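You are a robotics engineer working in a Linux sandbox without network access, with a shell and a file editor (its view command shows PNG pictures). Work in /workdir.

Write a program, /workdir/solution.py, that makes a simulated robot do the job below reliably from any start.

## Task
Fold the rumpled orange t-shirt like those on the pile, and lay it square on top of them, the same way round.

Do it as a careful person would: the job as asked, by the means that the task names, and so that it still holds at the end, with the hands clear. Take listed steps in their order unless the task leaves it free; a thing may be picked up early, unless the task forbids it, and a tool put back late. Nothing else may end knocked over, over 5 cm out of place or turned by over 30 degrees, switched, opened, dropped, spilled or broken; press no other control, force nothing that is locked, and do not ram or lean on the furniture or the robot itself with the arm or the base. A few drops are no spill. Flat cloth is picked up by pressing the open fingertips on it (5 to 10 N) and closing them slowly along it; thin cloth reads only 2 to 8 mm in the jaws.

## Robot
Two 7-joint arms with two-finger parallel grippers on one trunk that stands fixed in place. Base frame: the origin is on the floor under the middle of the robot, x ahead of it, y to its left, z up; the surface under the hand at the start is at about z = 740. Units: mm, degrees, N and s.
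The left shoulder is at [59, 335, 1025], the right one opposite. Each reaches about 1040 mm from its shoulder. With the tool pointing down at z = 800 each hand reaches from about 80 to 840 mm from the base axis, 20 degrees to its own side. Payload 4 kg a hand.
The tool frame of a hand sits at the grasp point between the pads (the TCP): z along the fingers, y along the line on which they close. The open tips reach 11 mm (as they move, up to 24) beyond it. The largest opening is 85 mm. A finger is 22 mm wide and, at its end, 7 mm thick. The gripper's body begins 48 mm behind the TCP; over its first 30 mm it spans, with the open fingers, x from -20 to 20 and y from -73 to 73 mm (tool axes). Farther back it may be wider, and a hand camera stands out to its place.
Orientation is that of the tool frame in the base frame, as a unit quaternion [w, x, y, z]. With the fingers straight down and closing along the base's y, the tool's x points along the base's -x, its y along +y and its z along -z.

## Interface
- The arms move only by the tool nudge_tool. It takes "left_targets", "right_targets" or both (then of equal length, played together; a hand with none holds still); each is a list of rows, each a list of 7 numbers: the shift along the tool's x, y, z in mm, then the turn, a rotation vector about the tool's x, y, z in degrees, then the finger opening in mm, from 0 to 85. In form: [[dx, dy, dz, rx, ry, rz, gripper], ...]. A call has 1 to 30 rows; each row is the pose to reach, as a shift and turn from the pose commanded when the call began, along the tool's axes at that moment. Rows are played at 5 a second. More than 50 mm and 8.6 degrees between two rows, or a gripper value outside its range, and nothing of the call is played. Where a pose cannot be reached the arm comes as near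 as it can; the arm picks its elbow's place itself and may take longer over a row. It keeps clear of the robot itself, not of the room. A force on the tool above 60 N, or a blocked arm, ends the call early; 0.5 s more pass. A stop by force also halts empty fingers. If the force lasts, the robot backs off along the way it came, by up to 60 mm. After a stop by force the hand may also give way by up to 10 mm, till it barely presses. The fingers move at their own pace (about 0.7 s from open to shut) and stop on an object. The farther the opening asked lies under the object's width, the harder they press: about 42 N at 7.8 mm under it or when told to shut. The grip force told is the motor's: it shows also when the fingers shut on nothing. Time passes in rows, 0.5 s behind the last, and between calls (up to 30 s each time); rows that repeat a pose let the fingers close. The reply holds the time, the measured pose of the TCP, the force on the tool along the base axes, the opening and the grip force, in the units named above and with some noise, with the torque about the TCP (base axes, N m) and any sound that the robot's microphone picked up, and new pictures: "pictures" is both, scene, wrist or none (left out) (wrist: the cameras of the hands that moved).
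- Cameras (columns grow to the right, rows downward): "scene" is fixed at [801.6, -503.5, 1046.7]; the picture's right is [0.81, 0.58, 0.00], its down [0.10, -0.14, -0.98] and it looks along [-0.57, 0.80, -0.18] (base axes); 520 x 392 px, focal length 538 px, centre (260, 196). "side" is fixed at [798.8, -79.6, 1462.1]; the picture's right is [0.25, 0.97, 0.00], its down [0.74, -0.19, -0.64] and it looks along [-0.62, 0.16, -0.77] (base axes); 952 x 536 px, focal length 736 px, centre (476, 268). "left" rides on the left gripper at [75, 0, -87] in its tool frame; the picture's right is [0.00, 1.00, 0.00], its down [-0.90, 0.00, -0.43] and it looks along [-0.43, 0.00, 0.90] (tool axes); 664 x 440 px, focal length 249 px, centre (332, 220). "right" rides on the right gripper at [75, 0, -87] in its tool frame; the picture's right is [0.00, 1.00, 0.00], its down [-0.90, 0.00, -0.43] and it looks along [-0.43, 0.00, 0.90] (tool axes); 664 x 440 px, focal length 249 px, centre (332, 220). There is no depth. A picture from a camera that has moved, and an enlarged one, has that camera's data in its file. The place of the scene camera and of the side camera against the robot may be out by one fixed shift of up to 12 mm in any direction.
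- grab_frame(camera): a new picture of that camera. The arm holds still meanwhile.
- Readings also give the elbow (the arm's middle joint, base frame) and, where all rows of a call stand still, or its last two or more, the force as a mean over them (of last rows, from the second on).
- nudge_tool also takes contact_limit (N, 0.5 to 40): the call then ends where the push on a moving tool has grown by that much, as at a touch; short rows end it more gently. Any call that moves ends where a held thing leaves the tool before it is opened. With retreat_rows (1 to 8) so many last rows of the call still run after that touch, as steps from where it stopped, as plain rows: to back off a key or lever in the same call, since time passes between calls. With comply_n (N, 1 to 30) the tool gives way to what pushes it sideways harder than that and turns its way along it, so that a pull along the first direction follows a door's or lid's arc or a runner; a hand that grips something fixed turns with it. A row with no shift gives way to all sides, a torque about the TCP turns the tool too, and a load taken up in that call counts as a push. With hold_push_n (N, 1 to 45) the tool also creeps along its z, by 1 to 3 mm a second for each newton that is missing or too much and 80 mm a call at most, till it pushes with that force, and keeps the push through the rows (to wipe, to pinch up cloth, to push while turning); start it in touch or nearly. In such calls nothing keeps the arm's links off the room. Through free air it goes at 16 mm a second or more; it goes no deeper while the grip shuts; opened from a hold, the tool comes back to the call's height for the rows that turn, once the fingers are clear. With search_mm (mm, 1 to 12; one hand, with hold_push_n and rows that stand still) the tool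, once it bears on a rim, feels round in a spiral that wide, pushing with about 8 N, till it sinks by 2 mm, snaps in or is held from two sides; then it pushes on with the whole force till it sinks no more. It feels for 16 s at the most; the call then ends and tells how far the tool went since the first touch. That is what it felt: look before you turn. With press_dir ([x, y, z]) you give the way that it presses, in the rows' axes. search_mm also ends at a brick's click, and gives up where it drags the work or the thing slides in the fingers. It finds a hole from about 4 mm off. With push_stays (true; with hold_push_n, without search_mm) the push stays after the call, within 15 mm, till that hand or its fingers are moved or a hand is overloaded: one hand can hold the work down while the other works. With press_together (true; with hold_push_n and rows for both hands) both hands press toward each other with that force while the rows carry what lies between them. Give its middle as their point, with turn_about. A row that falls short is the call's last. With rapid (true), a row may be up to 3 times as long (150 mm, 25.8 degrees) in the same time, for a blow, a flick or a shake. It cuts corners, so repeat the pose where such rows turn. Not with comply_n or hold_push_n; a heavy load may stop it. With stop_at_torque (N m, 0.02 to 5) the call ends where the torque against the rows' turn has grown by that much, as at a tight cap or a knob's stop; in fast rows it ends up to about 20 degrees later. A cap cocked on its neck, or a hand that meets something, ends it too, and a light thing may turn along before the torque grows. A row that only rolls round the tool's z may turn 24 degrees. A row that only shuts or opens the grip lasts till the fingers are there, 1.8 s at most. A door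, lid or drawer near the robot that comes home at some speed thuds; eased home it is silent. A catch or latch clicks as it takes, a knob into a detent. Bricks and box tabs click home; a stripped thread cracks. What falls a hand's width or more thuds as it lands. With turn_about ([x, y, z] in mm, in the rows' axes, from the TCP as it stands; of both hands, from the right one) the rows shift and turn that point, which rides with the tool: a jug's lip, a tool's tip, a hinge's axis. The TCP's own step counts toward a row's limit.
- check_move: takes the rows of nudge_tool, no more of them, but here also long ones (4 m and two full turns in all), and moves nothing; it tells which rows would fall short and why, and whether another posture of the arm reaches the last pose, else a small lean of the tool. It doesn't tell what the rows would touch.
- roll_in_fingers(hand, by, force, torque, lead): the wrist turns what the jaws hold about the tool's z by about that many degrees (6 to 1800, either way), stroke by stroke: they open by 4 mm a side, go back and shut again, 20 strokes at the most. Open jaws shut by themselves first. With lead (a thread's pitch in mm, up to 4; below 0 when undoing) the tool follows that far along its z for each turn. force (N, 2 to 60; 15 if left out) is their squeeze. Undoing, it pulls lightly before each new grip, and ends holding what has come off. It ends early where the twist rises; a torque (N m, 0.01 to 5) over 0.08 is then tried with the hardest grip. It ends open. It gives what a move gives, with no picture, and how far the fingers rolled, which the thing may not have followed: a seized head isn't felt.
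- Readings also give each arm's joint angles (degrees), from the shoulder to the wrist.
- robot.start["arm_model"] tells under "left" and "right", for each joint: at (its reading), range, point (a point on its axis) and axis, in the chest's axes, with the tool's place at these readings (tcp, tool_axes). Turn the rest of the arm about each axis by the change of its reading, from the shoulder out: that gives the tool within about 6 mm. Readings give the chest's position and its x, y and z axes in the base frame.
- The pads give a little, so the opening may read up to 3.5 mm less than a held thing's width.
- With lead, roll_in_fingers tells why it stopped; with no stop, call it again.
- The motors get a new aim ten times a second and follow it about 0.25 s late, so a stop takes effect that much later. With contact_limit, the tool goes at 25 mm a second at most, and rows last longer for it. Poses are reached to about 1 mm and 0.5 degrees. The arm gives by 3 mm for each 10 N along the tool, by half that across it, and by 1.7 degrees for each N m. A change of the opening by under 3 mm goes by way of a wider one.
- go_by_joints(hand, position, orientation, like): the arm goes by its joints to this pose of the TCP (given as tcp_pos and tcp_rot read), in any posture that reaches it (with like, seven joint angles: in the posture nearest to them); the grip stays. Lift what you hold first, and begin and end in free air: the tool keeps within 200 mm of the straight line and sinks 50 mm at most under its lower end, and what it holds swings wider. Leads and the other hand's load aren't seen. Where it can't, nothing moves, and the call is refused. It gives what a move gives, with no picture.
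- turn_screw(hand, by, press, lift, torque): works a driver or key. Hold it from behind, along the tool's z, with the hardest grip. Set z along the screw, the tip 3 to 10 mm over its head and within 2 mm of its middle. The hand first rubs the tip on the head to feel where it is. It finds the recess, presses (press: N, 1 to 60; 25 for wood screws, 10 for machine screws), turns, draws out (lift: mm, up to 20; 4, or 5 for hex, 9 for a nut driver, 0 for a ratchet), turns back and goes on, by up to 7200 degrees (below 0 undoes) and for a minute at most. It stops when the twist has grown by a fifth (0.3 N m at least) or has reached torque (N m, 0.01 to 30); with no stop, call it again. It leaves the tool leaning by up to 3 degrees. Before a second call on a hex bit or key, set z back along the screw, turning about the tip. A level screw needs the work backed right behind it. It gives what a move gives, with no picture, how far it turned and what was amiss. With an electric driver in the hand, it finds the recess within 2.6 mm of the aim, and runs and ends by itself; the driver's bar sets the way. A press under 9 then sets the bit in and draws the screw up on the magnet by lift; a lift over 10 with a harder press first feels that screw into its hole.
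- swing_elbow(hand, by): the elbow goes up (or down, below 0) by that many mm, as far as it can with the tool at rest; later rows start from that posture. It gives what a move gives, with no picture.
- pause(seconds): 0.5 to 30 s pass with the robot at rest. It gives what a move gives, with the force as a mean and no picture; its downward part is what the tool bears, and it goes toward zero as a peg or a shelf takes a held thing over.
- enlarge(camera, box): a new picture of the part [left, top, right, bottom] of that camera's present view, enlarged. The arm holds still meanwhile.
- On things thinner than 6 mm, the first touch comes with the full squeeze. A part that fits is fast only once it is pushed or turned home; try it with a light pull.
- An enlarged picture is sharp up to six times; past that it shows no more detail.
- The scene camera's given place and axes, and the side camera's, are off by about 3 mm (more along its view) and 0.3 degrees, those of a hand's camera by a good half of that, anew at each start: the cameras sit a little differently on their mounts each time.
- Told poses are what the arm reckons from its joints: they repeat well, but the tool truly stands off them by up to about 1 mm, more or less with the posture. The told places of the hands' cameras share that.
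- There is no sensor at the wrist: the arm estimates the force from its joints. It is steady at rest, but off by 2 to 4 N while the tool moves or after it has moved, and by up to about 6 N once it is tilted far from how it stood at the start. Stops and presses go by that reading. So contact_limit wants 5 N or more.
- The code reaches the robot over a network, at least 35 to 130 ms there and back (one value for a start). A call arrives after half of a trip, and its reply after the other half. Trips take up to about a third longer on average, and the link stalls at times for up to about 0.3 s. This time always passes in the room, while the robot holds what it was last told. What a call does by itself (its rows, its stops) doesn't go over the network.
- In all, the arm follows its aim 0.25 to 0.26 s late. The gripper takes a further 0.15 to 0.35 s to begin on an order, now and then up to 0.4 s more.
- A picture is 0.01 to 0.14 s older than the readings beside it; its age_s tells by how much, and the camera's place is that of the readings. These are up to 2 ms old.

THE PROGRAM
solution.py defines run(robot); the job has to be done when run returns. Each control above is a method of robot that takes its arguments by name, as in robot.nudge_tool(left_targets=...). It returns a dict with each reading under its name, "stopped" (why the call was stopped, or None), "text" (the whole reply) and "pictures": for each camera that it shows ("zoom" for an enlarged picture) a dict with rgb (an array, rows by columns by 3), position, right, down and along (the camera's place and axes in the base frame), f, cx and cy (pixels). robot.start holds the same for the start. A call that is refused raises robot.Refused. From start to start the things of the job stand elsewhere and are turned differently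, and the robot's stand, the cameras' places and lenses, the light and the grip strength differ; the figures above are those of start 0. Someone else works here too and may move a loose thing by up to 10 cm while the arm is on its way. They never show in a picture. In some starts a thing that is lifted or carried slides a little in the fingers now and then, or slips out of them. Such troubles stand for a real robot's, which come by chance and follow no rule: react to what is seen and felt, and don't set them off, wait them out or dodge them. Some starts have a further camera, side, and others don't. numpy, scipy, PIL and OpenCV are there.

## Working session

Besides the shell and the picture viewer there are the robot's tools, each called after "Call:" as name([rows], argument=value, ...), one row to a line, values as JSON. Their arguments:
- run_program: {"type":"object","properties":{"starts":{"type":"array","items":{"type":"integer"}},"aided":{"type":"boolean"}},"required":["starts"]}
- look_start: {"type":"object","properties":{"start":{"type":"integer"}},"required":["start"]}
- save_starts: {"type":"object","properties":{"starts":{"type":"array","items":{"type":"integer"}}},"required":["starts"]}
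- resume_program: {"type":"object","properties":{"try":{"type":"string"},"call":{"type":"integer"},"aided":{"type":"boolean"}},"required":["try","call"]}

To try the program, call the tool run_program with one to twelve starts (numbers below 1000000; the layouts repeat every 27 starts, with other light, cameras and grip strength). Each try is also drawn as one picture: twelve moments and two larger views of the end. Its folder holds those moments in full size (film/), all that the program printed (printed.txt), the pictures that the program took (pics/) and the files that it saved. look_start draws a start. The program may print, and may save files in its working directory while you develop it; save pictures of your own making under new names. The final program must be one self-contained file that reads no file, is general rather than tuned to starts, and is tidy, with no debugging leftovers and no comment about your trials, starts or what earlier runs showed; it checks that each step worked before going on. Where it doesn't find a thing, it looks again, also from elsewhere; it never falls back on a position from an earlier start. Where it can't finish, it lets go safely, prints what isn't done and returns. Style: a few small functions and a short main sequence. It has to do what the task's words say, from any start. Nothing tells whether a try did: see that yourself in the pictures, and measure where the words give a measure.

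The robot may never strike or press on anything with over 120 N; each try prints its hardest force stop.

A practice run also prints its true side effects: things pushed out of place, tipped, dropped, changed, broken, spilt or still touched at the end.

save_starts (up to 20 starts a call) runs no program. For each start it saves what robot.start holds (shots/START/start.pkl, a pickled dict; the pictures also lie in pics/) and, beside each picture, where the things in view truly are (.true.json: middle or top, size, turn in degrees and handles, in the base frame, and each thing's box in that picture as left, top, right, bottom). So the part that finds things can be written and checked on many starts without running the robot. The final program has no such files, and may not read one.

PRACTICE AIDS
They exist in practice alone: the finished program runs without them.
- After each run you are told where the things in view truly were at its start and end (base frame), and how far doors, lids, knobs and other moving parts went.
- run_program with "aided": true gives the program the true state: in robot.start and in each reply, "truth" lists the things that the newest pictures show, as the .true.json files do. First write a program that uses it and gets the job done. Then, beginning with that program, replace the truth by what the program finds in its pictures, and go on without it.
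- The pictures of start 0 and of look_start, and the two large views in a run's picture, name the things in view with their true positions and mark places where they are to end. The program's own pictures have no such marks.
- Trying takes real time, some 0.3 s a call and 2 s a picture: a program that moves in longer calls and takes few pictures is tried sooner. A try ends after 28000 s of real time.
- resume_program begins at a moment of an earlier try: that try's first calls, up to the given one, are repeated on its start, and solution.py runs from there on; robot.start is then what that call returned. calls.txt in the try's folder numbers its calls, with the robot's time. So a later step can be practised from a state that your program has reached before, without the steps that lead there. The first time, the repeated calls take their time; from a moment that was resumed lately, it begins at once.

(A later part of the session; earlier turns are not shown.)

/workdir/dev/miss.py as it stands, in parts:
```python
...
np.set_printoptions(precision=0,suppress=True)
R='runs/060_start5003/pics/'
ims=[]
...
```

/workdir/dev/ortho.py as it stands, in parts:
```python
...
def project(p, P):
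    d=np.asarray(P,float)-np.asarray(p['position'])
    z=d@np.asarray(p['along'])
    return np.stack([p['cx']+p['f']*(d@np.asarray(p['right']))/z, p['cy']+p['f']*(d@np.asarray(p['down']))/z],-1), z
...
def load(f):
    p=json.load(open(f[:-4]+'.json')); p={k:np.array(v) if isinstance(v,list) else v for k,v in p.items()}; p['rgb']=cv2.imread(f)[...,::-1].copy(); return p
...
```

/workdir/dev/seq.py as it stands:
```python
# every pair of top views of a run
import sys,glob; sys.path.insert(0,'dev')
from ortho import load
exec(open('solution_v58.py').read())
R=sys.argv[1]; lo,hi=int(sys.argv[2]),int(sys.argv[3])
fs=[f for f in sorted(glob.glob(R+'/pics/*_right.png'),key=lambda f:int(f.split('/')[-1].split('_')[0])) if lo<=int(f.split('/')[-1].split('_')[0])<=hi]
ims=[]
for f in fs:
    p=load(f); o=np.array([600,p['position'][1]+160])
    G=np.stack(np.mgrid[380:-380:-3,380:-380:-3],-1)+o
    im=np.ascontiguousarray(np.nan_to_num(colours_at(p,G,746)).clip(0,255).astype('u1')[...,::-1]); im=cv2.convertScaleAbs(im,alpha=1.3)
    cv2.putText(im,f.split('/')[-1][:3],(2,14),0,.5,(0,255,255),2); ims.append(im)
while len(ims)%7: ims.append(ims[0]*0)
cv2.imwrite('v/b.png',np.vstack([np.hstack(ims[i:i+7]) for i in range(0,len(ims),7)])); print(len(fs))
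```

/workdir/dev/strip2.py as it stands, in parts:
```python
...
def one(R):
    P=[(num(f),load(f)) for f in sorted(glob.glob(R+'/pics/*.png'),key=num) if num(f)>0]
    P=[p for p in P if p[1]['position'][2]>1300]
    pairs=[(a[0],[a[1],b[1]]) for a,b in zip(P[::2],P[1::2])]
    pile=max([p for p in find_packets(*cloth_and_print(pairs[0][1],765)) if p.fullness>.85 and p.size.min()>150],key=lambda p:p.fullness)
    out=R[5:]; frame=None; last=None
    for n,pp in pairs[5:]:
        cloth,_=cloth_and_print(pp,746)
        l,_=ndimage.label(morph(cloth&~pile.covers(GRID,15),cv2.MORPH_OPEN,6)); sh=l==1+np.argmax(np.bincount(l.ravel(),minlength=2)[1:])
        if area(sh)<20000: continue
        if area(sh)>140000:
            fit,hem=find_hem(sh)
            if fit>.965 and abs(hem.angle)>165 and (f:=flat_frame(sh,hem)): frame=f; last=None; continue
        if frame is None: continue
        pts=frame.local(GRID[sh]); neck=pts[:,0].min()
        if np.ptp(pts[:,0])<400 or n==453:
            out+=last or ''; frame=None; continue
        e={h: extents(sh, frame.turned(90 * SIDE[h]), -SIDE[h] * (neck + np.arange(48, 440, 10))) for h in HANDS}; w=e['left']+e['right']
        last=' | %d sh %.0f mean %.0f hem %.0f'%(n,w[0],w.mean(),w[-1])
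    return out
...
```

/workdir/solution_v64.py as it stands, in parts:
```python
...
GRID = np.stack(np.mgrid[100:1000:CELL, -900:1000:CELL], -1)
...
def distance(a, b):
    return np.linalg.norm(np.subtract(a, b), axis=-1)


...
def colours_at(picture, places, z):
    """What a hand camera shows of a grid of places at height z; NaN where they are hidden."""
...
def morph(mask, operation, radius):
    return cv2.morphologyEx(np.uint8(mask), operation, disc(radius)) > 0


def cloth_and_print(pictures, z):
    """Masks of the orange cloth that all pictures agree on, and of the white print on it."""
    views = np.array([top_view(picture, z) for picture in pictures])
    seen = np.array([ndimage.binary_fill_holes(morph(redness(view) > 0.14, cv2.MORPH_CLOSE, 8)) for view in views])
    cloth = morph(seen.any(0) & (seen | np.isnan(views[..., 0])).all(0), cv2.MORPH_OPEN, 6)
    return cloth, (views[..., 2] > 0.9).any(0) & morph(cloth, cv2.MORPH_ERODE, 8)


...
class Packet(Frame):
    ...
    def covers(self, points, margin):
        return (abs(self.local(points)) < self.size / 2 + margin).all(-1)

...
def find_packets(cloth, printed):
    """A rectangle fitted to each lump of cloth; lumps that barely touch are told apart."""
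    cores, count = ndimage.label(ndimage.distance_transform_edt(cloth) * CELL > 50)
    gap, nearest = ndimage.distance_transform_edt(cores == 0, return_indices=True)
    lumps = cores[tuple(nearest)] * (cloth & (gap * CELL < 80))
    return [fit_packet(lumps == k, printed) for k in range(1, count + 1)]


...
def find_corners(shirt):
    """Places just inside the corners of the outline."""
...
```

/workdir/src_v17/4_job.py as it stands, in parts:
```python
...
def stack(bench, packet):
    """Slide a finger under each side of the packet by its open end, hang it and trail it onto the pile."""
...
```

Call:
run_program(starts=[54000,56703,59405,62108,64809,67510,70211,72913,75615,78317,81020,83724])

```text
start 54000: the program ran to its end; ended at 572 s after 256 calls; force stops 0; side effects: none; picture: runs/064_start54000/film.png
truly, at the start (base frame, mm): orange t-shirt middle [485.0, -40.0, 764.0], its own corners (two of the hem, then the upper outer ends) [[416.0, -38.0, 741.0], [442.0, -39.0, 742.0], [509.0, -91.0, 741.0], [432.0, 81.0, 741.0]], the middle of its top edge [540.0, 0.0, 742.0], 21% lying open; folded orange t-shirt middle [468.0, 375.0, 771.0], turned -104.0 degrees; folded orange t-shirt middle [478.0, 373.0, 750.0], turned -106.0 degrees
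truly, at the end (base frame, mm): orange t-shirt middle [458.0, 373.0, 792.0], its own corners (two of the hem, then the upper outer ends) [[577.0, 376.0, 791.0], [573.0, 303.0, 796.0], [435.0, 378.0, 791.0], [461.0, 336.0, 787.0]], the middle of its top edge [558.0, 350.0, 788.0], 29% lying open; folded orange t-shirt middle [468.0, 375.0, 771.0], turned -104.0 degrees; folded orange t-shirt middle [478.0, 373.0, 750.0], turned -106.0 degrees
truly, parts that move: brown mailer right inner wall turns from 90 (shut) to 0 (open) degrees: 0 at the start, 0 to 0 on the way, 0 at the end; brown mailer right wall top turns from 90 (shut) to 0 (open) degrees: 0 at the start, 0 to 0 on the way, 0 at the end; brown mailer right outer wall turns from 90 (shut) to 0 (open) degrees: -0 at the start, -0 to -0 on the way, -0 at the end; brown mailer right back ear turns from 90 (shut) to 0 (open) degrees: 0 at the start, 0 to 0 on the way, 0 at the end; brown mailer right lid wing turns from 90 (shut) to 0 (open) degrees: 0 at the start, 0 to 0 on the way, 0 at the end; brown mailer right front ear turns from 90 (shut) to 0 (open) degrees: -0 at the start, -0 to -0 on the way, -0 at the end; brown mailer front wall turns from 90 (shut) to 0 (open) degrees: 0 at the start, 0 to 0 on the way, 0 at the end; brown mailer lid turns from 90 (shut) to 0 (open) degrees: -0 at the start, -0 to -0 on the way, -0 at the end
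Setback: the folded shirt is not like those on the pile

start 56703: the program ran to its end; ended at 369 s after 155 calls; force stops 0; side effects: none; picture: runs/064_start56703/film.png
truly, at the start (base frame, mm): orange t-shirt middle [444.0, 299.0, 764.0], its own corners (two of the hem, then the upper outer ends) [[379.0, 273.0, 741.0], [404.0, 282.0, 742.0], [486.0, 261.0, 741.0], [346.0, 388.0, 741.0]], the middle of its top edge [478.0, 357.0, 742.0], 20% lying open; folded orange t-shirt middle [541.0, 629.0, 771.0], turned -103.0 degrees; folded orange t-shirt middle [550.0, 626.0, 750.0], turned -106.0 degrees; green plug middle [521.0, -141.0, 746.0], turned -90.0 degrees
truly, at the end (base frame, mm): orange t-shirt middle [533.0, 627.0, 795.0], its own corners (two of the hem, then the upper outer ends) [[640.0, 660.0, 783.0], [625.0, 555.0, 786.0], [509.0, 641.0, 798.0], [505.0, 639.0, 787.0]], the middle of its top edge [638.0, 613.0, 791.0], 25% lying open; folded orange t-shirt middle [541.0, 628.0, 771.0], turned -103.0 degrees; folded orange t-shirt middle [550.0, 626.0, 750.0], turned -106.0 degrees
truly, parts that move: brown mailer right inner wall turns from 90 (shut) to 0 (open) degrees: 0 at the start, 0 to 0 on the way, 0 at the end; brown mailer right wall top turns from 90 (shut) to 0 (open) degrees: 0 at the start, 0 to 0 on the way, 0 at the end; brown mailer right back ear turns from 90 (shut) to 0 (open) degrees: 0 at the start, 0 to 0 on the way, 0 at the end; brown mailer right lid wing turns from 90 (shut) to 0 (open) degrees: 0 at the start, 0 to 0 on the way, 0 at the end; brown mailer right outer wall turns from 90 (shut) to 0 (open) degrees: -0 at the start, -0 to -0 on the way, -0 at the end

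start 59405: the program ran to its end; ended at 330 s after 141 calls; force stops 0; side effects: none; picture: runs/064_start59405/film.png
truly, at the start (base frame, mm): orange t-shirt middle [446.0, 75.0, 764.0], its own corners (two of the hem, then the upper outer ends) [[380.0, 54.0, 741.0], [405.0, 61.0, 742.0], [485.0, 36.0, 741.0], [354.0, 171.0, 741.0]], the middle of its top edge [483.0, 132.0, 742.0], 21% lying open; folded orange t-shirt middle [377.0, 320.0, 771.0], turned -90.0 degrees; folded orange t-shirt middle [386.0, 324.0, 750.0], turned -92.0 degrees; green plug middle [471.0, -441.0, 746.0], turned -90.0 degrees
truly, at the end (base frame, mm): orange t-shirt middle [364.0, 319.0, 793.0], its own corners (two of the hem, then the upper outer ends) [[489.0, 353.0, 801.0], [492.0, 272.0, 793.0], [340.0, 307.0, 788.0], [319.0, 390.0, 790.0]], the middle of its top edge [469.0, 335.0, 794.0], 28% lying open; folded orange t-shirt middle [377.0, 320.0, 771.0], turned -89.0 degrees
truly, parts that move: brown mailer right inner wall turns from 90 (shut) to 0 (open) degrees: 0 at the start, 0 to 0 on the way, 0 at the end; brown mailer right wall top turns from 90 (shut) to 0 (open) degrees: 0 at the start, 0 to 0 on the way, 0 at the end; brown mailer right outer wall turns from 90 (shut) to 0 (open) degrees: -0 at the start, -0 to -0 on the way, -0 at the end; brown mailer right back ear turns from 90 (shut) to 0 (open) degrees: 0 at the start, 0 to 0 on the way, 0 at the end; brown mailer right front ear turns from 90 (shut) to 0 (open) degrees: -0 at the start, -0 to -0 on the way, -0 at the end; brown mailer right lid wing turns from 90 (shut) to 0 (open) degrees: 0 at the start, 0 to 0 on the way, 0 at the end; brown mailer back wall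 turns from 90 (shut) to 0 (open) degrees: -0 at the start, -0 to -0 on the way, -0 at the end; brown mailer lid turns from 90 (shut) to 0 (open) degrees: -0 at the start, -0 to -0 on the way, -0 at the end

start 62108: the program ran to its end; ended at 764 s after 316 calls; force stops 0; side effects: none; picture: runs/064_start62108/film.png
truly, at the start (base frame, mm): orange t-shirt middle [551.0, -149.0, 764.0], its own corners (two of the hem, then the upper outer ends) [[490.0, -181.0, 741.0], [513.0, -170.0, 742.0], [597.0, -182.0, 741.0], [445.0, -70.0, 741.0]], the middle of its top edge [579.0, -87.0, 742.0], 21% lying open; folded orange t-shirt middle [529.0, 209.0, 771.0], turned -64.0 degrees; folded orange t-shirt middle [536.0, 217.0, 750.0], turned -67.0 degrees; green plug middle [571.0, -591.0, 746.0], turned -90.0 degrees
truly, at the end (base frame, mm): orange t-shirt middle [515.0, 210.0, 793.0], its own corners (two of the hem, then the upper outer ends) [[619.0, 291.0, 785.0], [628.0, 236.0, 792.0], [490.0, 249.0, 798.0], [507.0, 188.0, 787.0]], the middle of its top edge [612.0, 258.0, 790.0], 27% lying open; folded orange t-shirt middle [529.0, 209.0, 771.0], turned -64.0 degrees; folded orange t-shirt middle [536.0, 217.0, 750.0], turned -67.0 degrees
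truly, parts that move: brown mailer right inner wall turns from 90 (shut) to 0 (open) degrees: 0 at the start, 0 to 0 on the way, 0 at the end; brown mailer right wall top turns from 90 (shut) to 0 (open) degrees: 0 at the start, 0 to 0 on the way, 0 at the end; brown mailer right outer wall turns from 90 (shut) to 0 (open) degrees: -0 at the start, -0 to -0 on the way, -0 at the end; brown mailer right back ear turns from 90 (shut) to 0 (open) degrees: 0 at the start, 0 to 0 on the way, 0 at the end; brown mailer right lid wing turns from 90 (shut) to 0 (open) degrees: 0 at the start, 0 to 0 on the way, 0 at the end; brown mailer right front ear turns from 90 (shut) to 0 (open) degrees: -0 at the start, -0 to -0 on the way, -0 at the end; brown mailer back wall turns from 90 (shut) to 0 (open) degrees: -0 at the start, -0 to -0 on the way, -0 at the end; brown mailer lid turns from 90 (shut) to 0 (open) degrees: -0 at the start, -0 to -0 on the way, -0 at the end
Setback: the shirt would not lie flat

start 64809: the program ran to its end; ended at 844 s after 350 calls; force stops 0; side effects: none; picture: runs/064_start64809/film.png
truly, at the start (base frame, mm): orange t-shirt middle [566.0, 96.0, 764.0], its own corners (two of the hem, then the upper outer ends) [[500.0, 77.0, 741.0], [525.0, 83.0, 742.0], [605.0, 55.0, 741.0], [478.0, 195.0, 741.0]], the middle of its top edge [606.0, 151.0, 742.0], 20% lying open; folded orange t-shirt middle [489.0, 441.0, 771.0], turned -79.0 degrees; folded orange t-shirt middle [500.0, 454.0, 750.0], turned -82.0 degrees
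truly, at the end (base frame, mm): orange t-shirt middle [477.0, 438.0, 794.0], its own corners (two of the hem, then the upper outer ends) [[603.0, 480.0, 787.0], [588.0, 415.0, 797.0], [448.0, 404.0, 787.0], [484.0, 439.0, 804.0]], the middle of its top edge [579.0, 452.0, 797.0], 28% lying open; folded orange t-shirt middle [489.0, 441.0, 771.0], turned -79.0 degrees; folded orange t-shirt middle [500.0, 454.0, 750.0], turned -82.0 degrees
truly, parts that move: brown mailer right inner wall turns from 90 (shut) to 0 (open) degrees: 0 at the start, 0 to 0 on the way, 0 at the end; brown mailer right wall top turns from 90 (shut) to 0 (open) degrees: 0 at the start, 0 to 0 on the way, 0 at the end; brown mailer right outer wall turns from 90 (shut) to 0 (open) degrees: -0 at the start, -0 to -0 on the way, -0 at the end; brown mailer right back ear turns from 90 (shut) to 0 (open) degrees: 0 at the start, 0 to 0 on the way, 0 at the end; brown mailer right front ear turns from 90 (shut) to 0 (open) degrees: -0 at the start, -0 to -0 on the way, -0 at the end; brown mailer right lid wing turns from 90 (shut) to 0 (open) degrees: 0 at the start, 0 to 0 on the way, 0 at the end; brown mailer back wall turns from 90 (shut) to 0 (open) degrees: -0 at the start, -0 to -0 on the way, -0 at the end; brown mailer lid turns from 90 (shut) to 0 (open) degrees: -0 at the start, -0 to -0 on the way, -0 at the end
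While spreading the shirt: an arm fell short of its aim
Setback: the shirt would not lie flat

start 67510: the program ran to its end; ended at 325 s after 141 calls; force stops 0; side effects: none; picture: runs/064_start67510/film.png
truly, at the start (base frame, mm): orange t-shirt middle [537.0, 46.0, 764.0], its own corners (two of the hem, then the upper outer ends) [[468.0, 37.0, 741.0], [494.0, 39.0, 742.0], [568.0, -1.0, 741.0], [466.0, 157.0, 741.0]], the middle of its top edge [585.0, 93.0, 742.0], 21% lying open; folded orange t-shirt middle [569.0, 448.0, 771.0], turned -91.0 degrees; folded orange t-shirt middle [578.0, 450.0, 750.0], turned -93.0 degrees; green plug middle [621.0, -441.0, 746.0], turned -90.0 degrees
truly, at the end (base frame, mm): orange t-shirt middle [553.0, 451.0, 794.0], its own corners (two of the hem, then the upper outer ends) [[641.0, 456.0, 792.0], [677.0, 400.0, 790.0], [530.0, 492.0, 798.0], [510.0, 475.0, 786.0]], the middle of its top edge [663.0, 452.0, 786.0], 26% lying open; folded orange t-shirt middle [569.0, 448.0, 771.0], turned -91.0 degrees; folded orange t-shirt middle [578.0, 450.0, 750.0], turned -93.0 degrees
truly, parts that move: brown mailer right inner wall turns from 90 (shut) to 0 (open) degrees: 0 at the start, 0 to 0 on the way, 0 at the end; brown mailer right wall top turns from 90 (shut) to 0 (open) degrees: 0 at the start, 0 to 0 on the way, 0 at the end; brown mailer right outer wall turns from 90 (shut) to 0 (open) degrees: -0 at the start, -0 to -0 on the way, -0 at the end; brown mailer right back ear turns from 90 (shut) to 0 (open) degrees: 0 at the start, 0 to 0 on the way, 0 at the end; brown mailer right lid wing turns from 90 (shut) to 0 (open) degrees: 0 at the start, 0 to 0 on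 the way, 0 at the end; brown mailer right front ear turns from 90 (shut) to 0 (open) degrees: -0 at the start, -0 to -0 on the way, -0 at the end; brown mailer back wall turns from 90 (shut) to 0 (open) degrees: -0 at the start, -0 to -0 on the way, -0 at the end; brown mailer lid turns from 90 (shut) to 0 (open) degrees: -0 at the start, -0 to -0 on the way, -0 at the end

start 70211: the program ran to its end; ended at 700 s after 321 calls; force stops 0; side effects: none; picture: runs/064_start70211/film.png
truly, at the start (base frame, mm): orange t-shirt middle [362.0, 130.0, 764.0], its own corners (two of the hem, then the upper outer ends) [[295.0, 148.0, 741.0], [320.0, 140.0, 742.0], [374.0, 75.0, 741.0], [338.0, 260.0, 741.0]], the middle of its top edge [424.0, 157.0, 742.0], 21% lying open; folded orange t-shirt middle [388.0, 510.0, 771.0], turned -85.0 degrees; folded orange t-shirt middle [401.0, 518.0, 750.0], turned -88.0 degrees; green plug middle [471.0, -341.0, 746.0], turned -90.0 degrees
truly, at the end (base frame, mm): orange t-shirt middle [377.0, 512.0, 792.0], its own corners (two of the hem, then the upper outer ends) [[492.0, 556.0, 791.0], [478.0, 468.0, 793.0], [367.0, 485.0, 787.0], [348.0, 552.0, 786.0]], the middle of its top edge [486.0, 527.0, 788.0], 29% lying open; folded orange t-shirt middle [388.0, 510.0, 771.0], turned -85.0 degrees; folded orange t-shirt middle [401.0, 518.0, 750.0], turned -88.0 degrees
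truly, parts that move: brown mailer right inner wall turns from 90 (shut) to 0 (open) degrees: 0 at the start, 0 to 0 on the way, 0 at the end; brown mailer right wall top turns from 90 (shut) to 0 (open) degrees: 0 at the start, 0 to 0 on the way, 0 at the end; brown mailer right outer wall turns from 90 (shut) to 0 (open) degrees: -0 at the start, -0 to -0 on the way, -0 at the end; brown mailer right back ear turns from 90 (shut) to 0 (open) degrees: 0 at the start, 0 to 0 on the way, 0 at the end; brown mailer right front ear turns from 90 (shut) to 0 (open) degrees: -0 at the start, -0 to -0 on the way, -0 at the end; brown mailer right lid wing turns from 90 (shut) to 0 (open) degrees: 0 at the start, 0 to 0 on the way, 0 at the end; brown mailer back wall turns from 90 (shut) to 0 (open) degrees: -0 at the start, -0 to -0 on the way, -0 at the end; brown mailer front wall turns from 90 (shut) to 0 (open) degrees: 0 at the start, 0 to 0 on the way, 0 at the end
Trying again: a side did not stay folded
Trying again: a side did not stay folded
Setback: the sides are not folded straight

start 72913: the program ran to its end; ended at 318 s after 141 calls; force stops 0; side effects: none; picture: runs/064_start72913/film.png
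truly, at the start (base frame, mm): orange t-shirt middle [481.0, -15.0, 764.0], its own corners (two of the hem, then the upper outer ends) [[415.0, -36.0, 741.0], [439.0, -29.0, 742.0], [520.0, -55.0, 741.0], [390.0, 82.0, 741.0]], the middle of its top edge [519.0, 41.0, 742.0], 20% lying open; folded orange t-shirt middle [395.0, 428.0, 771.0], turned -90.0 degrees; folded orange t-shirt middle [404.0, 431.0, 750.0], turned -93.0 degrees; green plug middle [521.0, -441.0, 746.0], turned -90.0 degrees; sensor carton middle [540.0, 628.0, 750.0], turned -76.0 degrees
truly, at the end (base frame, mm): orange t-shirt middle [383.0, 431.0, 794.0], its own corners (two of the hem, then the upper outer ends) [[510.0, 436.0, 788.0], [499.0, 382.0, 791.0], [360.0, 406.0, 786.0], [359.0, 454.0, 790.0]], the middle of its top edge [486.0, 423.0, 789.0], 27% lying open; folded orange t-shirt middle [395.0, 428.0, 771.0], turned -90.0 degrees
truly, parts that move: brown mailer right inner wall turns from 90 (shut) to 0 (open) degrees: 0 at the start, 0 to 0 on the way, 0 at the end; brown mailer right wall top turns from 90 (shut) to 0 (open) degrees: 0 at the start, 0 to 0 on the way, 0 at the end; brown mailer right outer wall turns from 90 (shut) to 0 (open) degrees: -0 at the start, -0 to -0 on the way, -0 at the end; brown mailer right front ear turns from 90 (shut) to 0 (open) degrees: -0 at the start, -0 to -0 on the way, -0 at the end; brown mailer right back ear turns from 90 (shut) to 0 (open) degrees: 0 at the start, 0 to 0 on the way, 0 at the end; brown mailer right lid wing turns from 90 (shut) to 0 (open) degrees: 0 at the start, 0 to 0 on the way, 0 at the end; brown mailer front wall turns from 90 (shut) to 0 (open) degrees: 0 at the start, 0 to 0 on the way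, 0 at the end; brown mailer back wall turns from 90 (shut) to 0 (open) degrees: -0 at the start, -0 to -0 on the way, -0 at the end

start 75615: the program ran to its end; ended at 320 s after 141 calls; force stops 0; side effects: none; picture: runs/064_start75615/film.png
truly, at the start (base frame, mm): orange t-shirt middle [607.0, -165.0, 764.0], its own corners (two of the hem, then the upper outer ends) [[548.0, -201.0, 741.0], [570.0, -189.0, 742.0], [655.0, -196.0, 741.0], [497.0, -92.0, 741.0]], the middle of its top edge [631.0, -102.0, 742.0], 20% lying open; folded orange t-shirt middle [559.0, 105.0, 771.0], turned -63.0 degrees; folded orange t-shirt middle [566.0, 113.0, 750.0], turned -66.0 degrees
truly, at the end (base frame, mm): orange t-shirt middle [550.0, 107.0, 793.0], its own corners (two of the hem, then the upper outer ends) [[632.0, 198.0, 790.0], [686.0, 110.0, 801.0], [526.0, 71.0, 786.0], [510.0, 137.0, 787.0]], the middle of its top edge [649.0, 135.0, 787.0], 27% lying open; folded orange t-shirt middle [559.0, 105.0, 771.0], turned -63.0 degrees; folded orange t-shirt middle [566.0, 113.0, 750.0], turned -66.0 degrees
truly, parts that move: brown mailer right inner wall turns from 90 (shut) to 0 (open) degrees: 0 at the start, 0 to 0 on the way, 0 at the end; brown mailer right wall top turns from 90 (shut) to 0 (open) degrees: 0 at the start, 0 to 0 on the way, 0 at the end; brown mailer right outer wall turns from 90 (shut) to 0 (open) degrees: -0 at the start, -0 to -0 on the way, -0 at the end; brown mailer right back ear turns from 90 (shut) to 0 (open) degrees: 0 at the start, 0 to 0 on the way, 0 at the end; brown mailer right lid wing turns from 90 (shut) to 0 (open) degrees: 0 at the start, 0 to 0 on the way, 0 at the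 end; brown mailer right front ear turns from 90 (shut) to 0 (open) degrees: -0 at the start, -0 to -0 on the way, -0 at the end; brown mailer back wall turns from 90 (shut) to 0 (open) degrees: -0 at the start, -0 to -0 on the way, -0 at the end; brown mailer front wall turns from 90 (shut) to 0 (open) degrees: 0 at the start, 0 to 0 on the way, 0 at the end

start 78317: the program ran to its end; ended at 328 s after 151 calls; force stops 0; side effects: none; picture: runs/064_start78317/film.png
truly, at the start (base frame, mm): orange t-shirt middle [576.0, -15.0, 764.0], its own corners (two of the hem, then the upper outer ends) [[518.0, -53.0, 741.0], [540.0, -40.0, 742.0], [625.0, -44.0, 741.0], [463.0, 54.0, 741.0]], the middle of its top edge [598.0, 49.0, 742.0], 20% lying open; folded orange t-shirt middle [557.0, 295.0, 771.0], turned -86.0 degrees; folded orange t-shirt middle [567.0, 302.0, 750.0], turned -89.0 degrees; green plug middle [571.0, -491.0, 746.0], turned -90.0 degrees
truly, at the end (base frame, mm): orange t-shirt middle [556.0, 300.0, 793.0], its own corners (two of the hem, then the upper outer ends) [[673.0, 324.0, 788.0], [676.0, 259.0, 791.0], [536.0, 284.0, 786.0], [525.0, 344.0, 790.0]], the middle of its top edge [667.0, 299.0, 788.0], 28% lying open; folded orange t-shirt middle [557.0, 295.0, 771.0], turned -86.0 degrees; folded orange t-shirt middle [567.0, 302.0, 750.0], turned -89.0 degrees
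truly, parts that move: brown mailer right inner wall turns from 90 (shut) to 0 (open) degrees: 0 at the start, 0 to 0 on the way, 0 at the end; brown mailer right wall top turns from 90 (shut) to 0 (open) degrees: 0 at the start, 0 to 0 on the way, 0 at the end; brown mailer right back ear turns from 90 (shut) to 0 (open) degrees: 0 at the start, 0 to 0 on the way, 0 at the end; brown mailer right outer wall turns from 90 (shut) to 0 (open) degrees: -0 at the start, -0 to -0 on the way, -0 at the end; brown mailer right lid wing turns from 90 (shut) to 0 (open) degrees: 0 at the start, 0 to 0 on the way, 0 at the end; brown mailer right front ear turns from 90 (shut) to 0 (open) degrees: -0 at the start, -0 to -0 on the way, -0 at the end; brown mailer lid turns from 90 (shut) to 0 (open) degrees: -0 at the start, -0 to -0 on the way, -0 at the end; brown mailer back wall turns from 90 (shut) to 0 (open) degrees: -0 at the start, -0 to -0 on the way, -0 at the end
Trying again: a move was stopped: stopped in row 4 (left hand): the held thing left the tool; the commanded pose is now the measured one

start 81020: the program ran to its end; ended at 347 s after 152 calls; force stops 0; side effects: none; picture: runs/064_start81020/film.png
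truly, at the start (base frame, mm): orange t-shirt middle [492.0, -78.0, 764.0], its own corners (two of the hem, then the upper outer ends) [[426.0, -96.0, 741.0], [451.0, -90.0, 742.0], [530.0, -120.0, 741.0], [407.0, 23.0, 741.0]], the middle of its top edge [533.0, -24.0, 742.0], 21% lying open; folded orange t-shirt middle [488.0, 352.0, 771.0], turned -83.0 degrees; green plug middle [471.0, -491.0, 746.0], turned -90.0 degrees; folded orange t-shirt middle [500.0, 362.0, 750.0], turned -85.0 degrees
truly, at the end (base frame, mm): orange t-shirt middle [471.0, 346.0, 792.0], its own corners (two of the hem, then the upper outer ends) [[592.0, 398.0, 798.0], [604.0, 318.0, 795.0], [432.0, 334.0, 787.0], [443.0, 367.0, 786.0]], the middle of its top edge [571.0, 361.0, 787.0], 29% lying open; folded orange t-shirt middle [488.0, 352.0, 771.0], turned -83.0 degrees; folded orange t-shirt middle [500.0, 362.0, 750.0], turned -85.0 degrees
truly, parts that move: brown mailer right inner wall turns from 90 (shut) to 0 (open) degrees: 0 at the start, 0 to 0 on the way, 0 at the end; brown mailer right wall top turns from 90 (shut) to 0 (open) degrees: 0 at the start, 0 to 0 on the way, 0 at the end; brown mailer right back ear turns from 90 (shut) to 0 (open) degrees: 0 at the start, 0 to 0 on the way, 0 at the end; brown mailer right lid wing turns from 90 (shut) to 0 (open) degrees: 0 at the start, 0 to 0 on the way, 0 at the end; brown mailer right outer wall turns from 90 (shut) to 0 (open) degrees: -0 at the start, -0 to -0 on the way, -0 at the end; brown mailer right front ear turns from 90 (shut) to 0 (open) degrees: -0 at the start, -0 to -0 on the way, -0 at the end; brown mailer lid turns from 90 (shut) to 0 (open) degrees: -0 at the start, -0 to -0 on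 the way, -0 at the end; brown mailer tuck flap turns from 90 (shut) to 0 (open) degrees: -0 at the start, -0 to -0 on the way, -0 at the end

start 83724: the program ran to its end; ended at 332 s after 152 calls; force stops 0; side effects: none; picture: runs/064_start83724/film.png
truly, at the start (base frame, mm): orange t-shirt middle [537.0, 183.0, 764.0], its own corners (two of the hem, then the upper outer ends) [[468.0, 192.0, 741.0], [494.0, 187.0, 742.0], [555.0, 129.0, 741.0], [496.0, 308.0, 741.0]], the middle of its top edge [595.0, 217.0, 742.0], 21% lying open; folded orange t-shirt middle [572.0, 443.0, 771.0], turned -75.0 degrees; folded orange t-shirt middle [582.0, 456.0, 750.0], turned -77.0 degrees
truly, at the end (base frame, mm): orange t-shirt middle [558.0, 439.0, 794.0], its own corners (two of the hem, then the upper outer ends) [[675.0, 492.0, 789.0], [669.0, 429.0, 790.0], [538.0, 407.0, 786.0], [524.0, 473.0, 798.0]], the middle of its top edge [657.0, 466.0, 788.0], 26% lying open; folded orange t-shirt middle [572.0, 443.0, 771.0], turned -75.0 degrees
truly, parts that move: brown mailer right inner wall turns from 90 (shut) to 0 (open) degrees: 0 at the start, 0 to 0 on the way, 0 at the end; brown mailer right wall top turns from 90 (shut) to 0 (open) degrees: 0 at the start, 0 to 0 on the way, 0 at the end; brown mailer right back ear turns from 90 (shut) to 0 (open) degrees: 0 at the start, 0 to 0 on the way, 0 at the end; brown mailer right outer wall turns from 90 (shut) to 0 (open) degrees: -0 at the start, -0 to -0 on the way, -0 at the end
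```

```bash
cd /workdir; python3 dev/judge.py 064; python3 dev/seq.py runs/064_start62108 18 300; python3 -c "
import cv2; cv2.imwrite('v/c.png',cv2.imread('v/b.png'))"; python3 dev/seq.py runs/064_start64809 18 330; python3 -c "
import cv2,numpy as np; a=cv2.imread('v/c.png');b=cv2.imread('v/b.png'); cv2.imwrite('v/b.png',cv2.resize(np.vstack([a[:254*3],b[:254*3]]),None,fx=.9,fy=.9,interpolation=cv2.INTER_AREA))"
```

```text
54000 packet [240. 213.] pile [230. 205.] overhang [ 6. 12.] turn 1.8 full 0.91 jut 7 shift [ 6. -6.] Setback: the folded shirt is not like those on the pile
56703 packet [238. 210.] pile [230. 204.] overhang [-1.  2.] turn 1.4 full 0.93 jut 3 shift [ 11. -13.] 
59405 packet [242. 213.] pile [228. 203.] overhang [5. 8.] turn 2.3 full 0.94 jut 2 shift [ 6. -3.] 
62108 packet [238. 209.] pile [230. 206.] overhang [2. 8.] turn 0.7 full 0.91 jut 4 shift [3. 4.] Setback: the shirt would not lie flat
64809 packet [240. 210.] pile [229. 205.] overhang [6. 6.] turn 0.9 full 0.92 jut 2 shift [-0. -3.] While spreading the shirt: an arm fell short of its aim | Setback: the shirt would not lie flat
67510 packet [238. 214.] pile [229. 205.] overhang [ 5. 13.] turn -0.1 full 0.89 jut 7 shift [6. 7.] 
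70211 packet [235. 222.] pile [227. 203.] overhang [7. 9.] turn 0.4 full 0.88 jut 2 shift [-3. -1.] Trying again: a side did not stay folded | Trying again: a side did not stay folded | Setback: the sides are not folded straight
72913 packet [240. 204.] pile [226. 202.] overhang [6. 3.] turn -0.8 full 0.92 jut 5 shift [ 6. -3.] 
75615 packet [242. 210.] pile [228. 204.] overhang [6. 8.] turn -1.6 full 0.90 jut 7 shift [11.  3.] 
78317 packet [232. 211.] pile [229. 205.] overhang [ 6. 11.] turn 0.5 full 0.92 jut 5 shift [7. 1.] Trying again: a move was stopped: stopped in row 4 (left hand): the held thing left the tool; the commanded pose is now the measured one
81020 packet [243. 213.] pile [228. 204.] overhang [11.  7.] turn 0.4 full 0.95 jut 4 shift [-5.  2.] 
83724 packet [242. 208.] pile [229. 205.] overhang [ 5. -1.] turn -0.7 full 0.93 jut 4 shift [ 1. -2.] 
24
26
```

View /workdir/v/a.png

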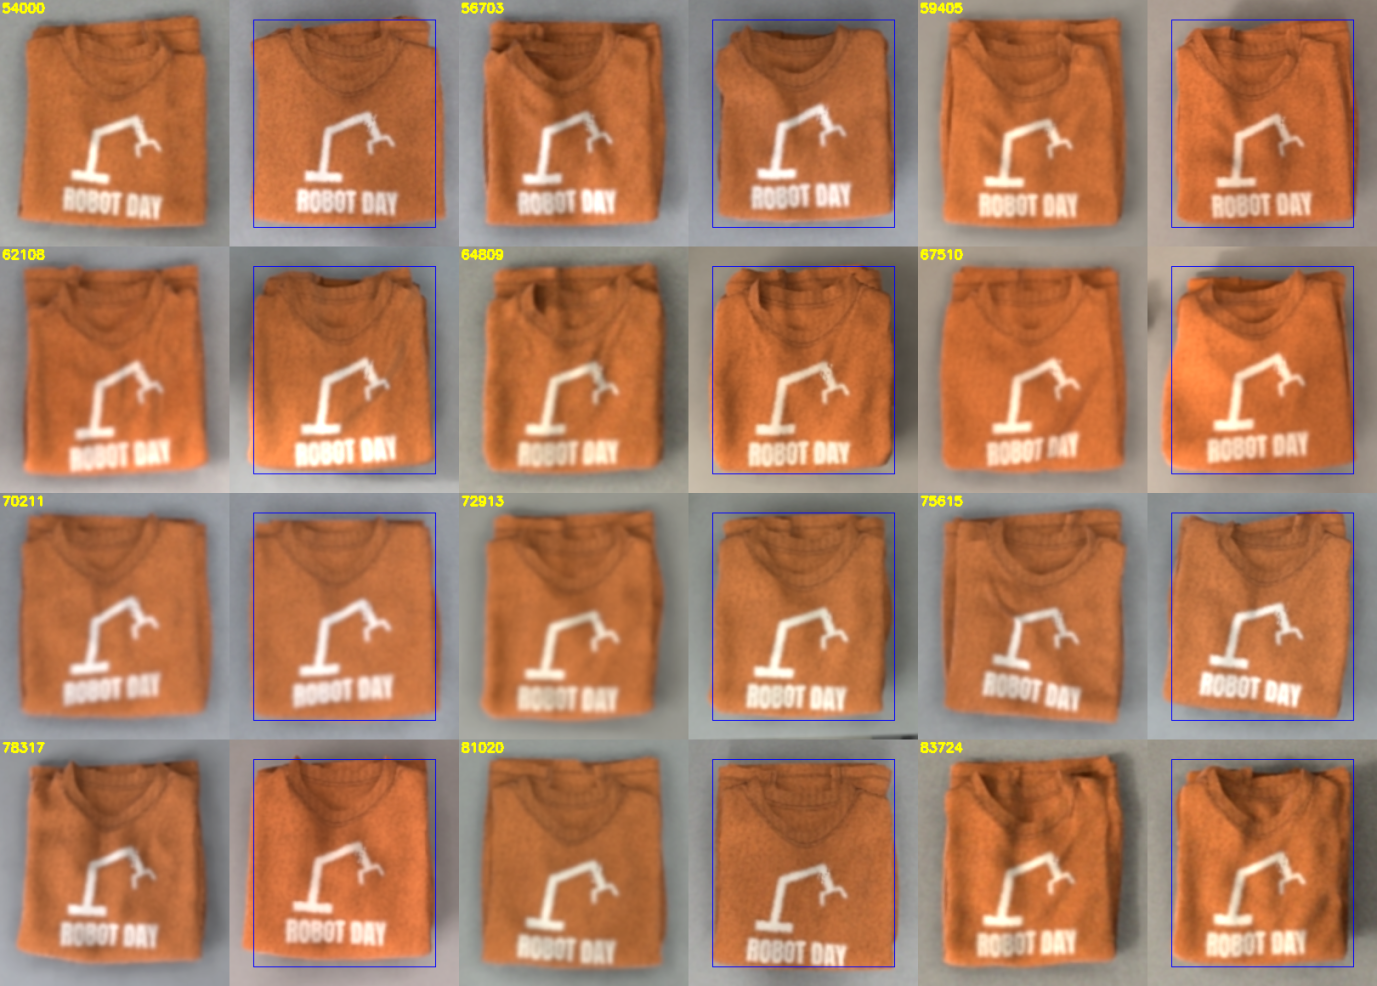

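View /workdir/v/b.png

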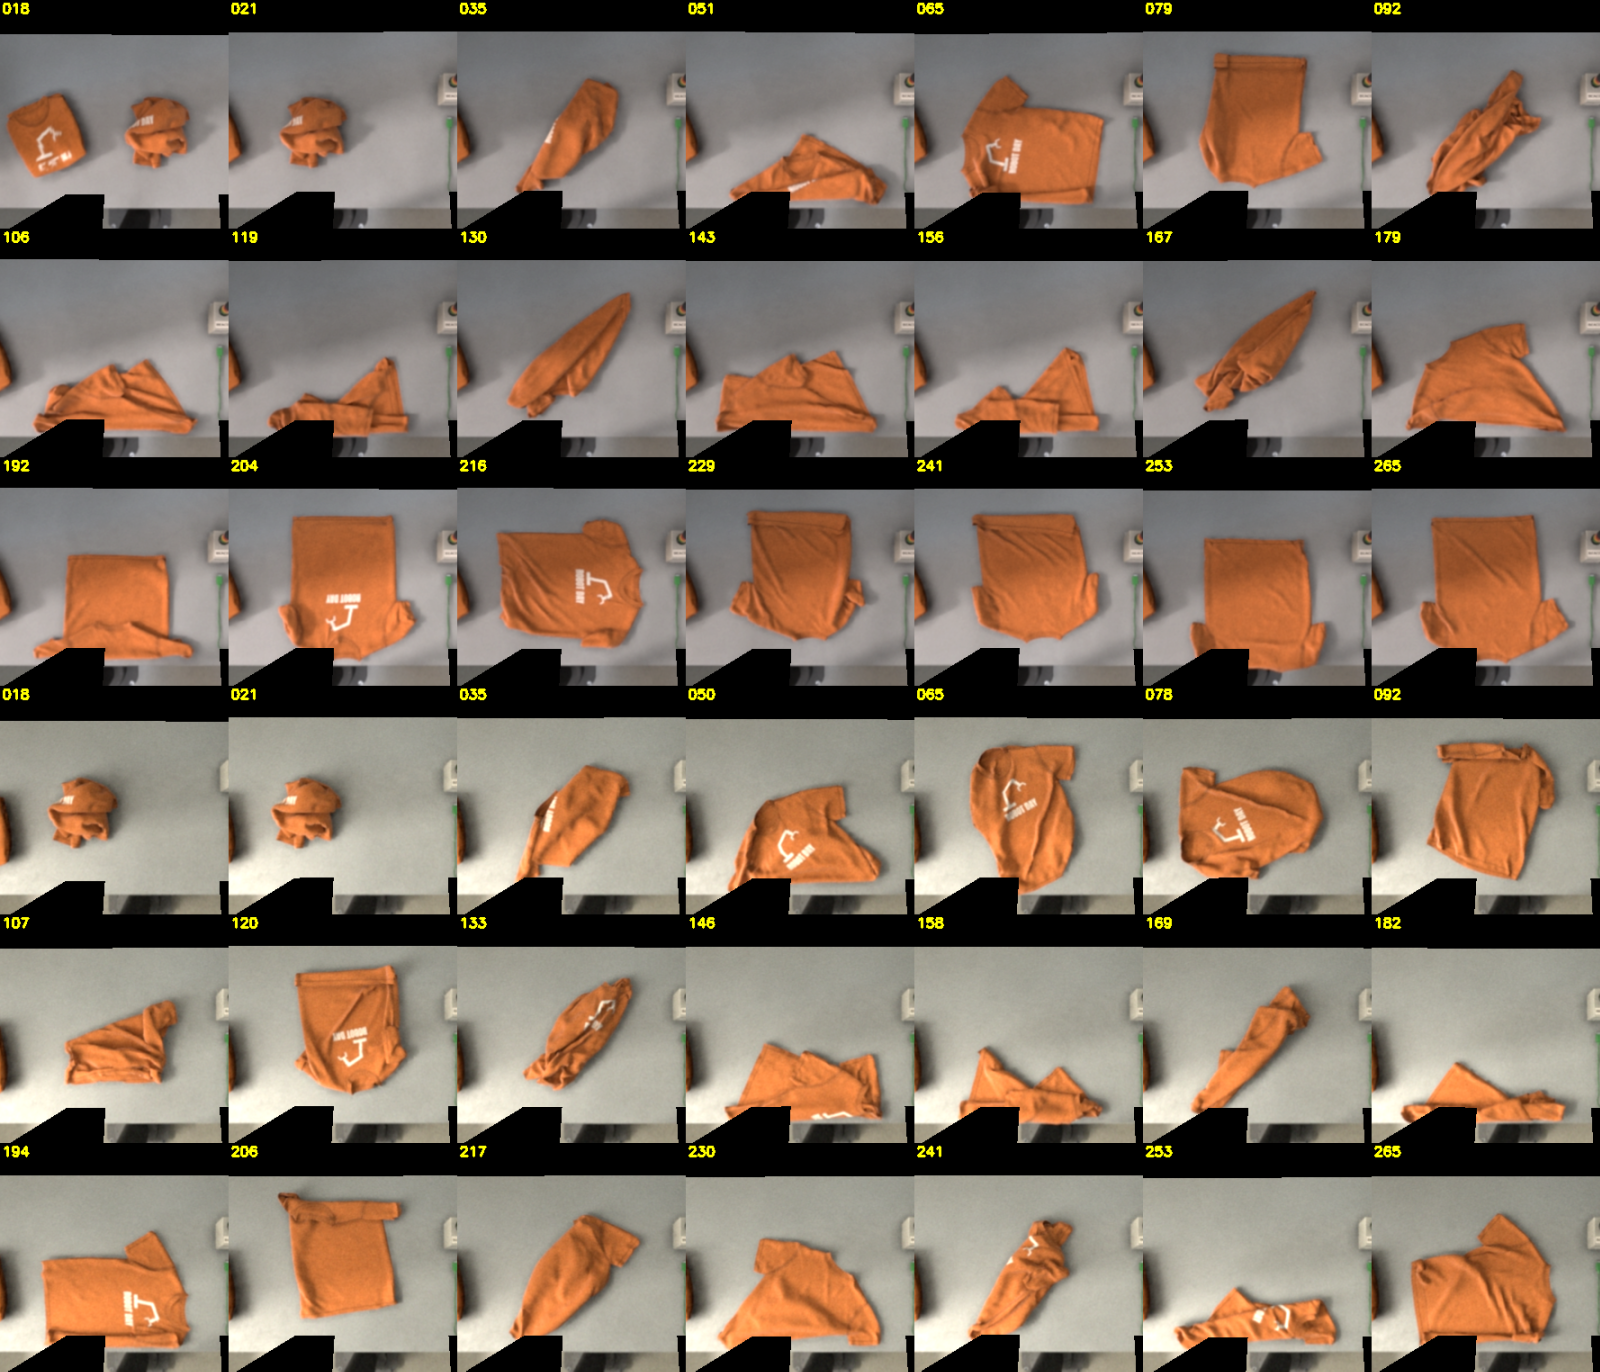

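```bash
cd /workdir && cat > dev/first.py <<'E'
import sys,glob; sys.path.insert(0,'dev')
from ortho import load
from multiprocessing import Pool
exec(open('solution_v64.py').read())
np.set_printoptions(precision=0,suppress=True)
num=lambda f:int(f.split('/')[-1].split('_')[0])
def one(R):
    P=[load(f) for f in sorted(glob.glob(R+'/pics/*.png'),key=num) if num(f)>0][:8]
    pile=max([p for p in find_packets(*cloth_and_print(P[:2],765)) if p.fullness>.85 and p.size.min()>150],key=lambda p:p.fullness)
    cloth,_=cloth_and_print(P[4:6],746)
    l,_=ndimage.label(morph(cloth&~pile.covers(GRID,15),cv2.MORPH_OPEN,6)); sh=l==1+np.argmax(np.bincount(l.ravel(),minlength=2)[1:])
    m=GRID[sh].mean(0); c=find_corners(sh); d=distance(c,m); pl=c[np.argmax(d)]
    G=np.stack(np.mgrid[165:-165:-1.5,165:-165:-1.5],-1)+m
    p=min(P[4:6],key=lambda p:abs(p['position'][1]-m[1]))
    f=lambda p,G:cv2.convertScaleAbs(np.ascontiguousarray(np.nan_to_num(colours_at(p,G,746)).clip(0,255).astype('u1')[...,::-1]),alpha=1.3)
    im=f(p,G); px=lambda p:(int((165-(p[1]-m[1]))/1.5),int((165-(p[0]-m[0]))/1.5))
    for q in c: cv2.circle(im,px(q),2,(255,0,0),-1)
    cv2.circle(im,px(pl),6,(0,255,0),1); cv2.putText(im,R.split('start')[1],(2,14),0,.5,(0,255,255),2)
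    im2=f(P[7],np.stack(np.mgrid[330:-330:-3,330:-330:-3],-1)+[560,P[7]['position'][1]+160])
    return np.hstack([im,im2])
Rs=sorted(glob.glob('runs/064*'))+['runs/059_start224','runs/060_start5003','runs/059_start225','runs/062_start2700']
with Pool(4) as pool: I=pool.map(one,Rs,1)
cv2.imwrite('v/b.png',np.vstack([np.hstack(I[i:i+4]) for i in range(0,16,4)]))
E
python3 dev/first.py
```

```text
multiprocessing.pool.RemoteTraceback: 
"""
Traceback (most recent call last):
  File "/workdir/dev/first.py", line 9, in one
    pile=max([p for p in find_packets(*cloth_and_print(P[:2],765)) if p.fullness>.85 and p.size.min()>150],key=lambda p:p.fullness)
ValueError: max() iterable argument is empty
"""

The above exception was the direct cause of the following exception:

Traceback (most recent call last):
  File "/workdir/dev/first.py", line 22, in <module>
    with Pool(4) as pool: I=pool.map(one,Rs,1)
                            ~~~~~~~~^^^^^^^^^^
ValueError: max() iterable argument is empty
```

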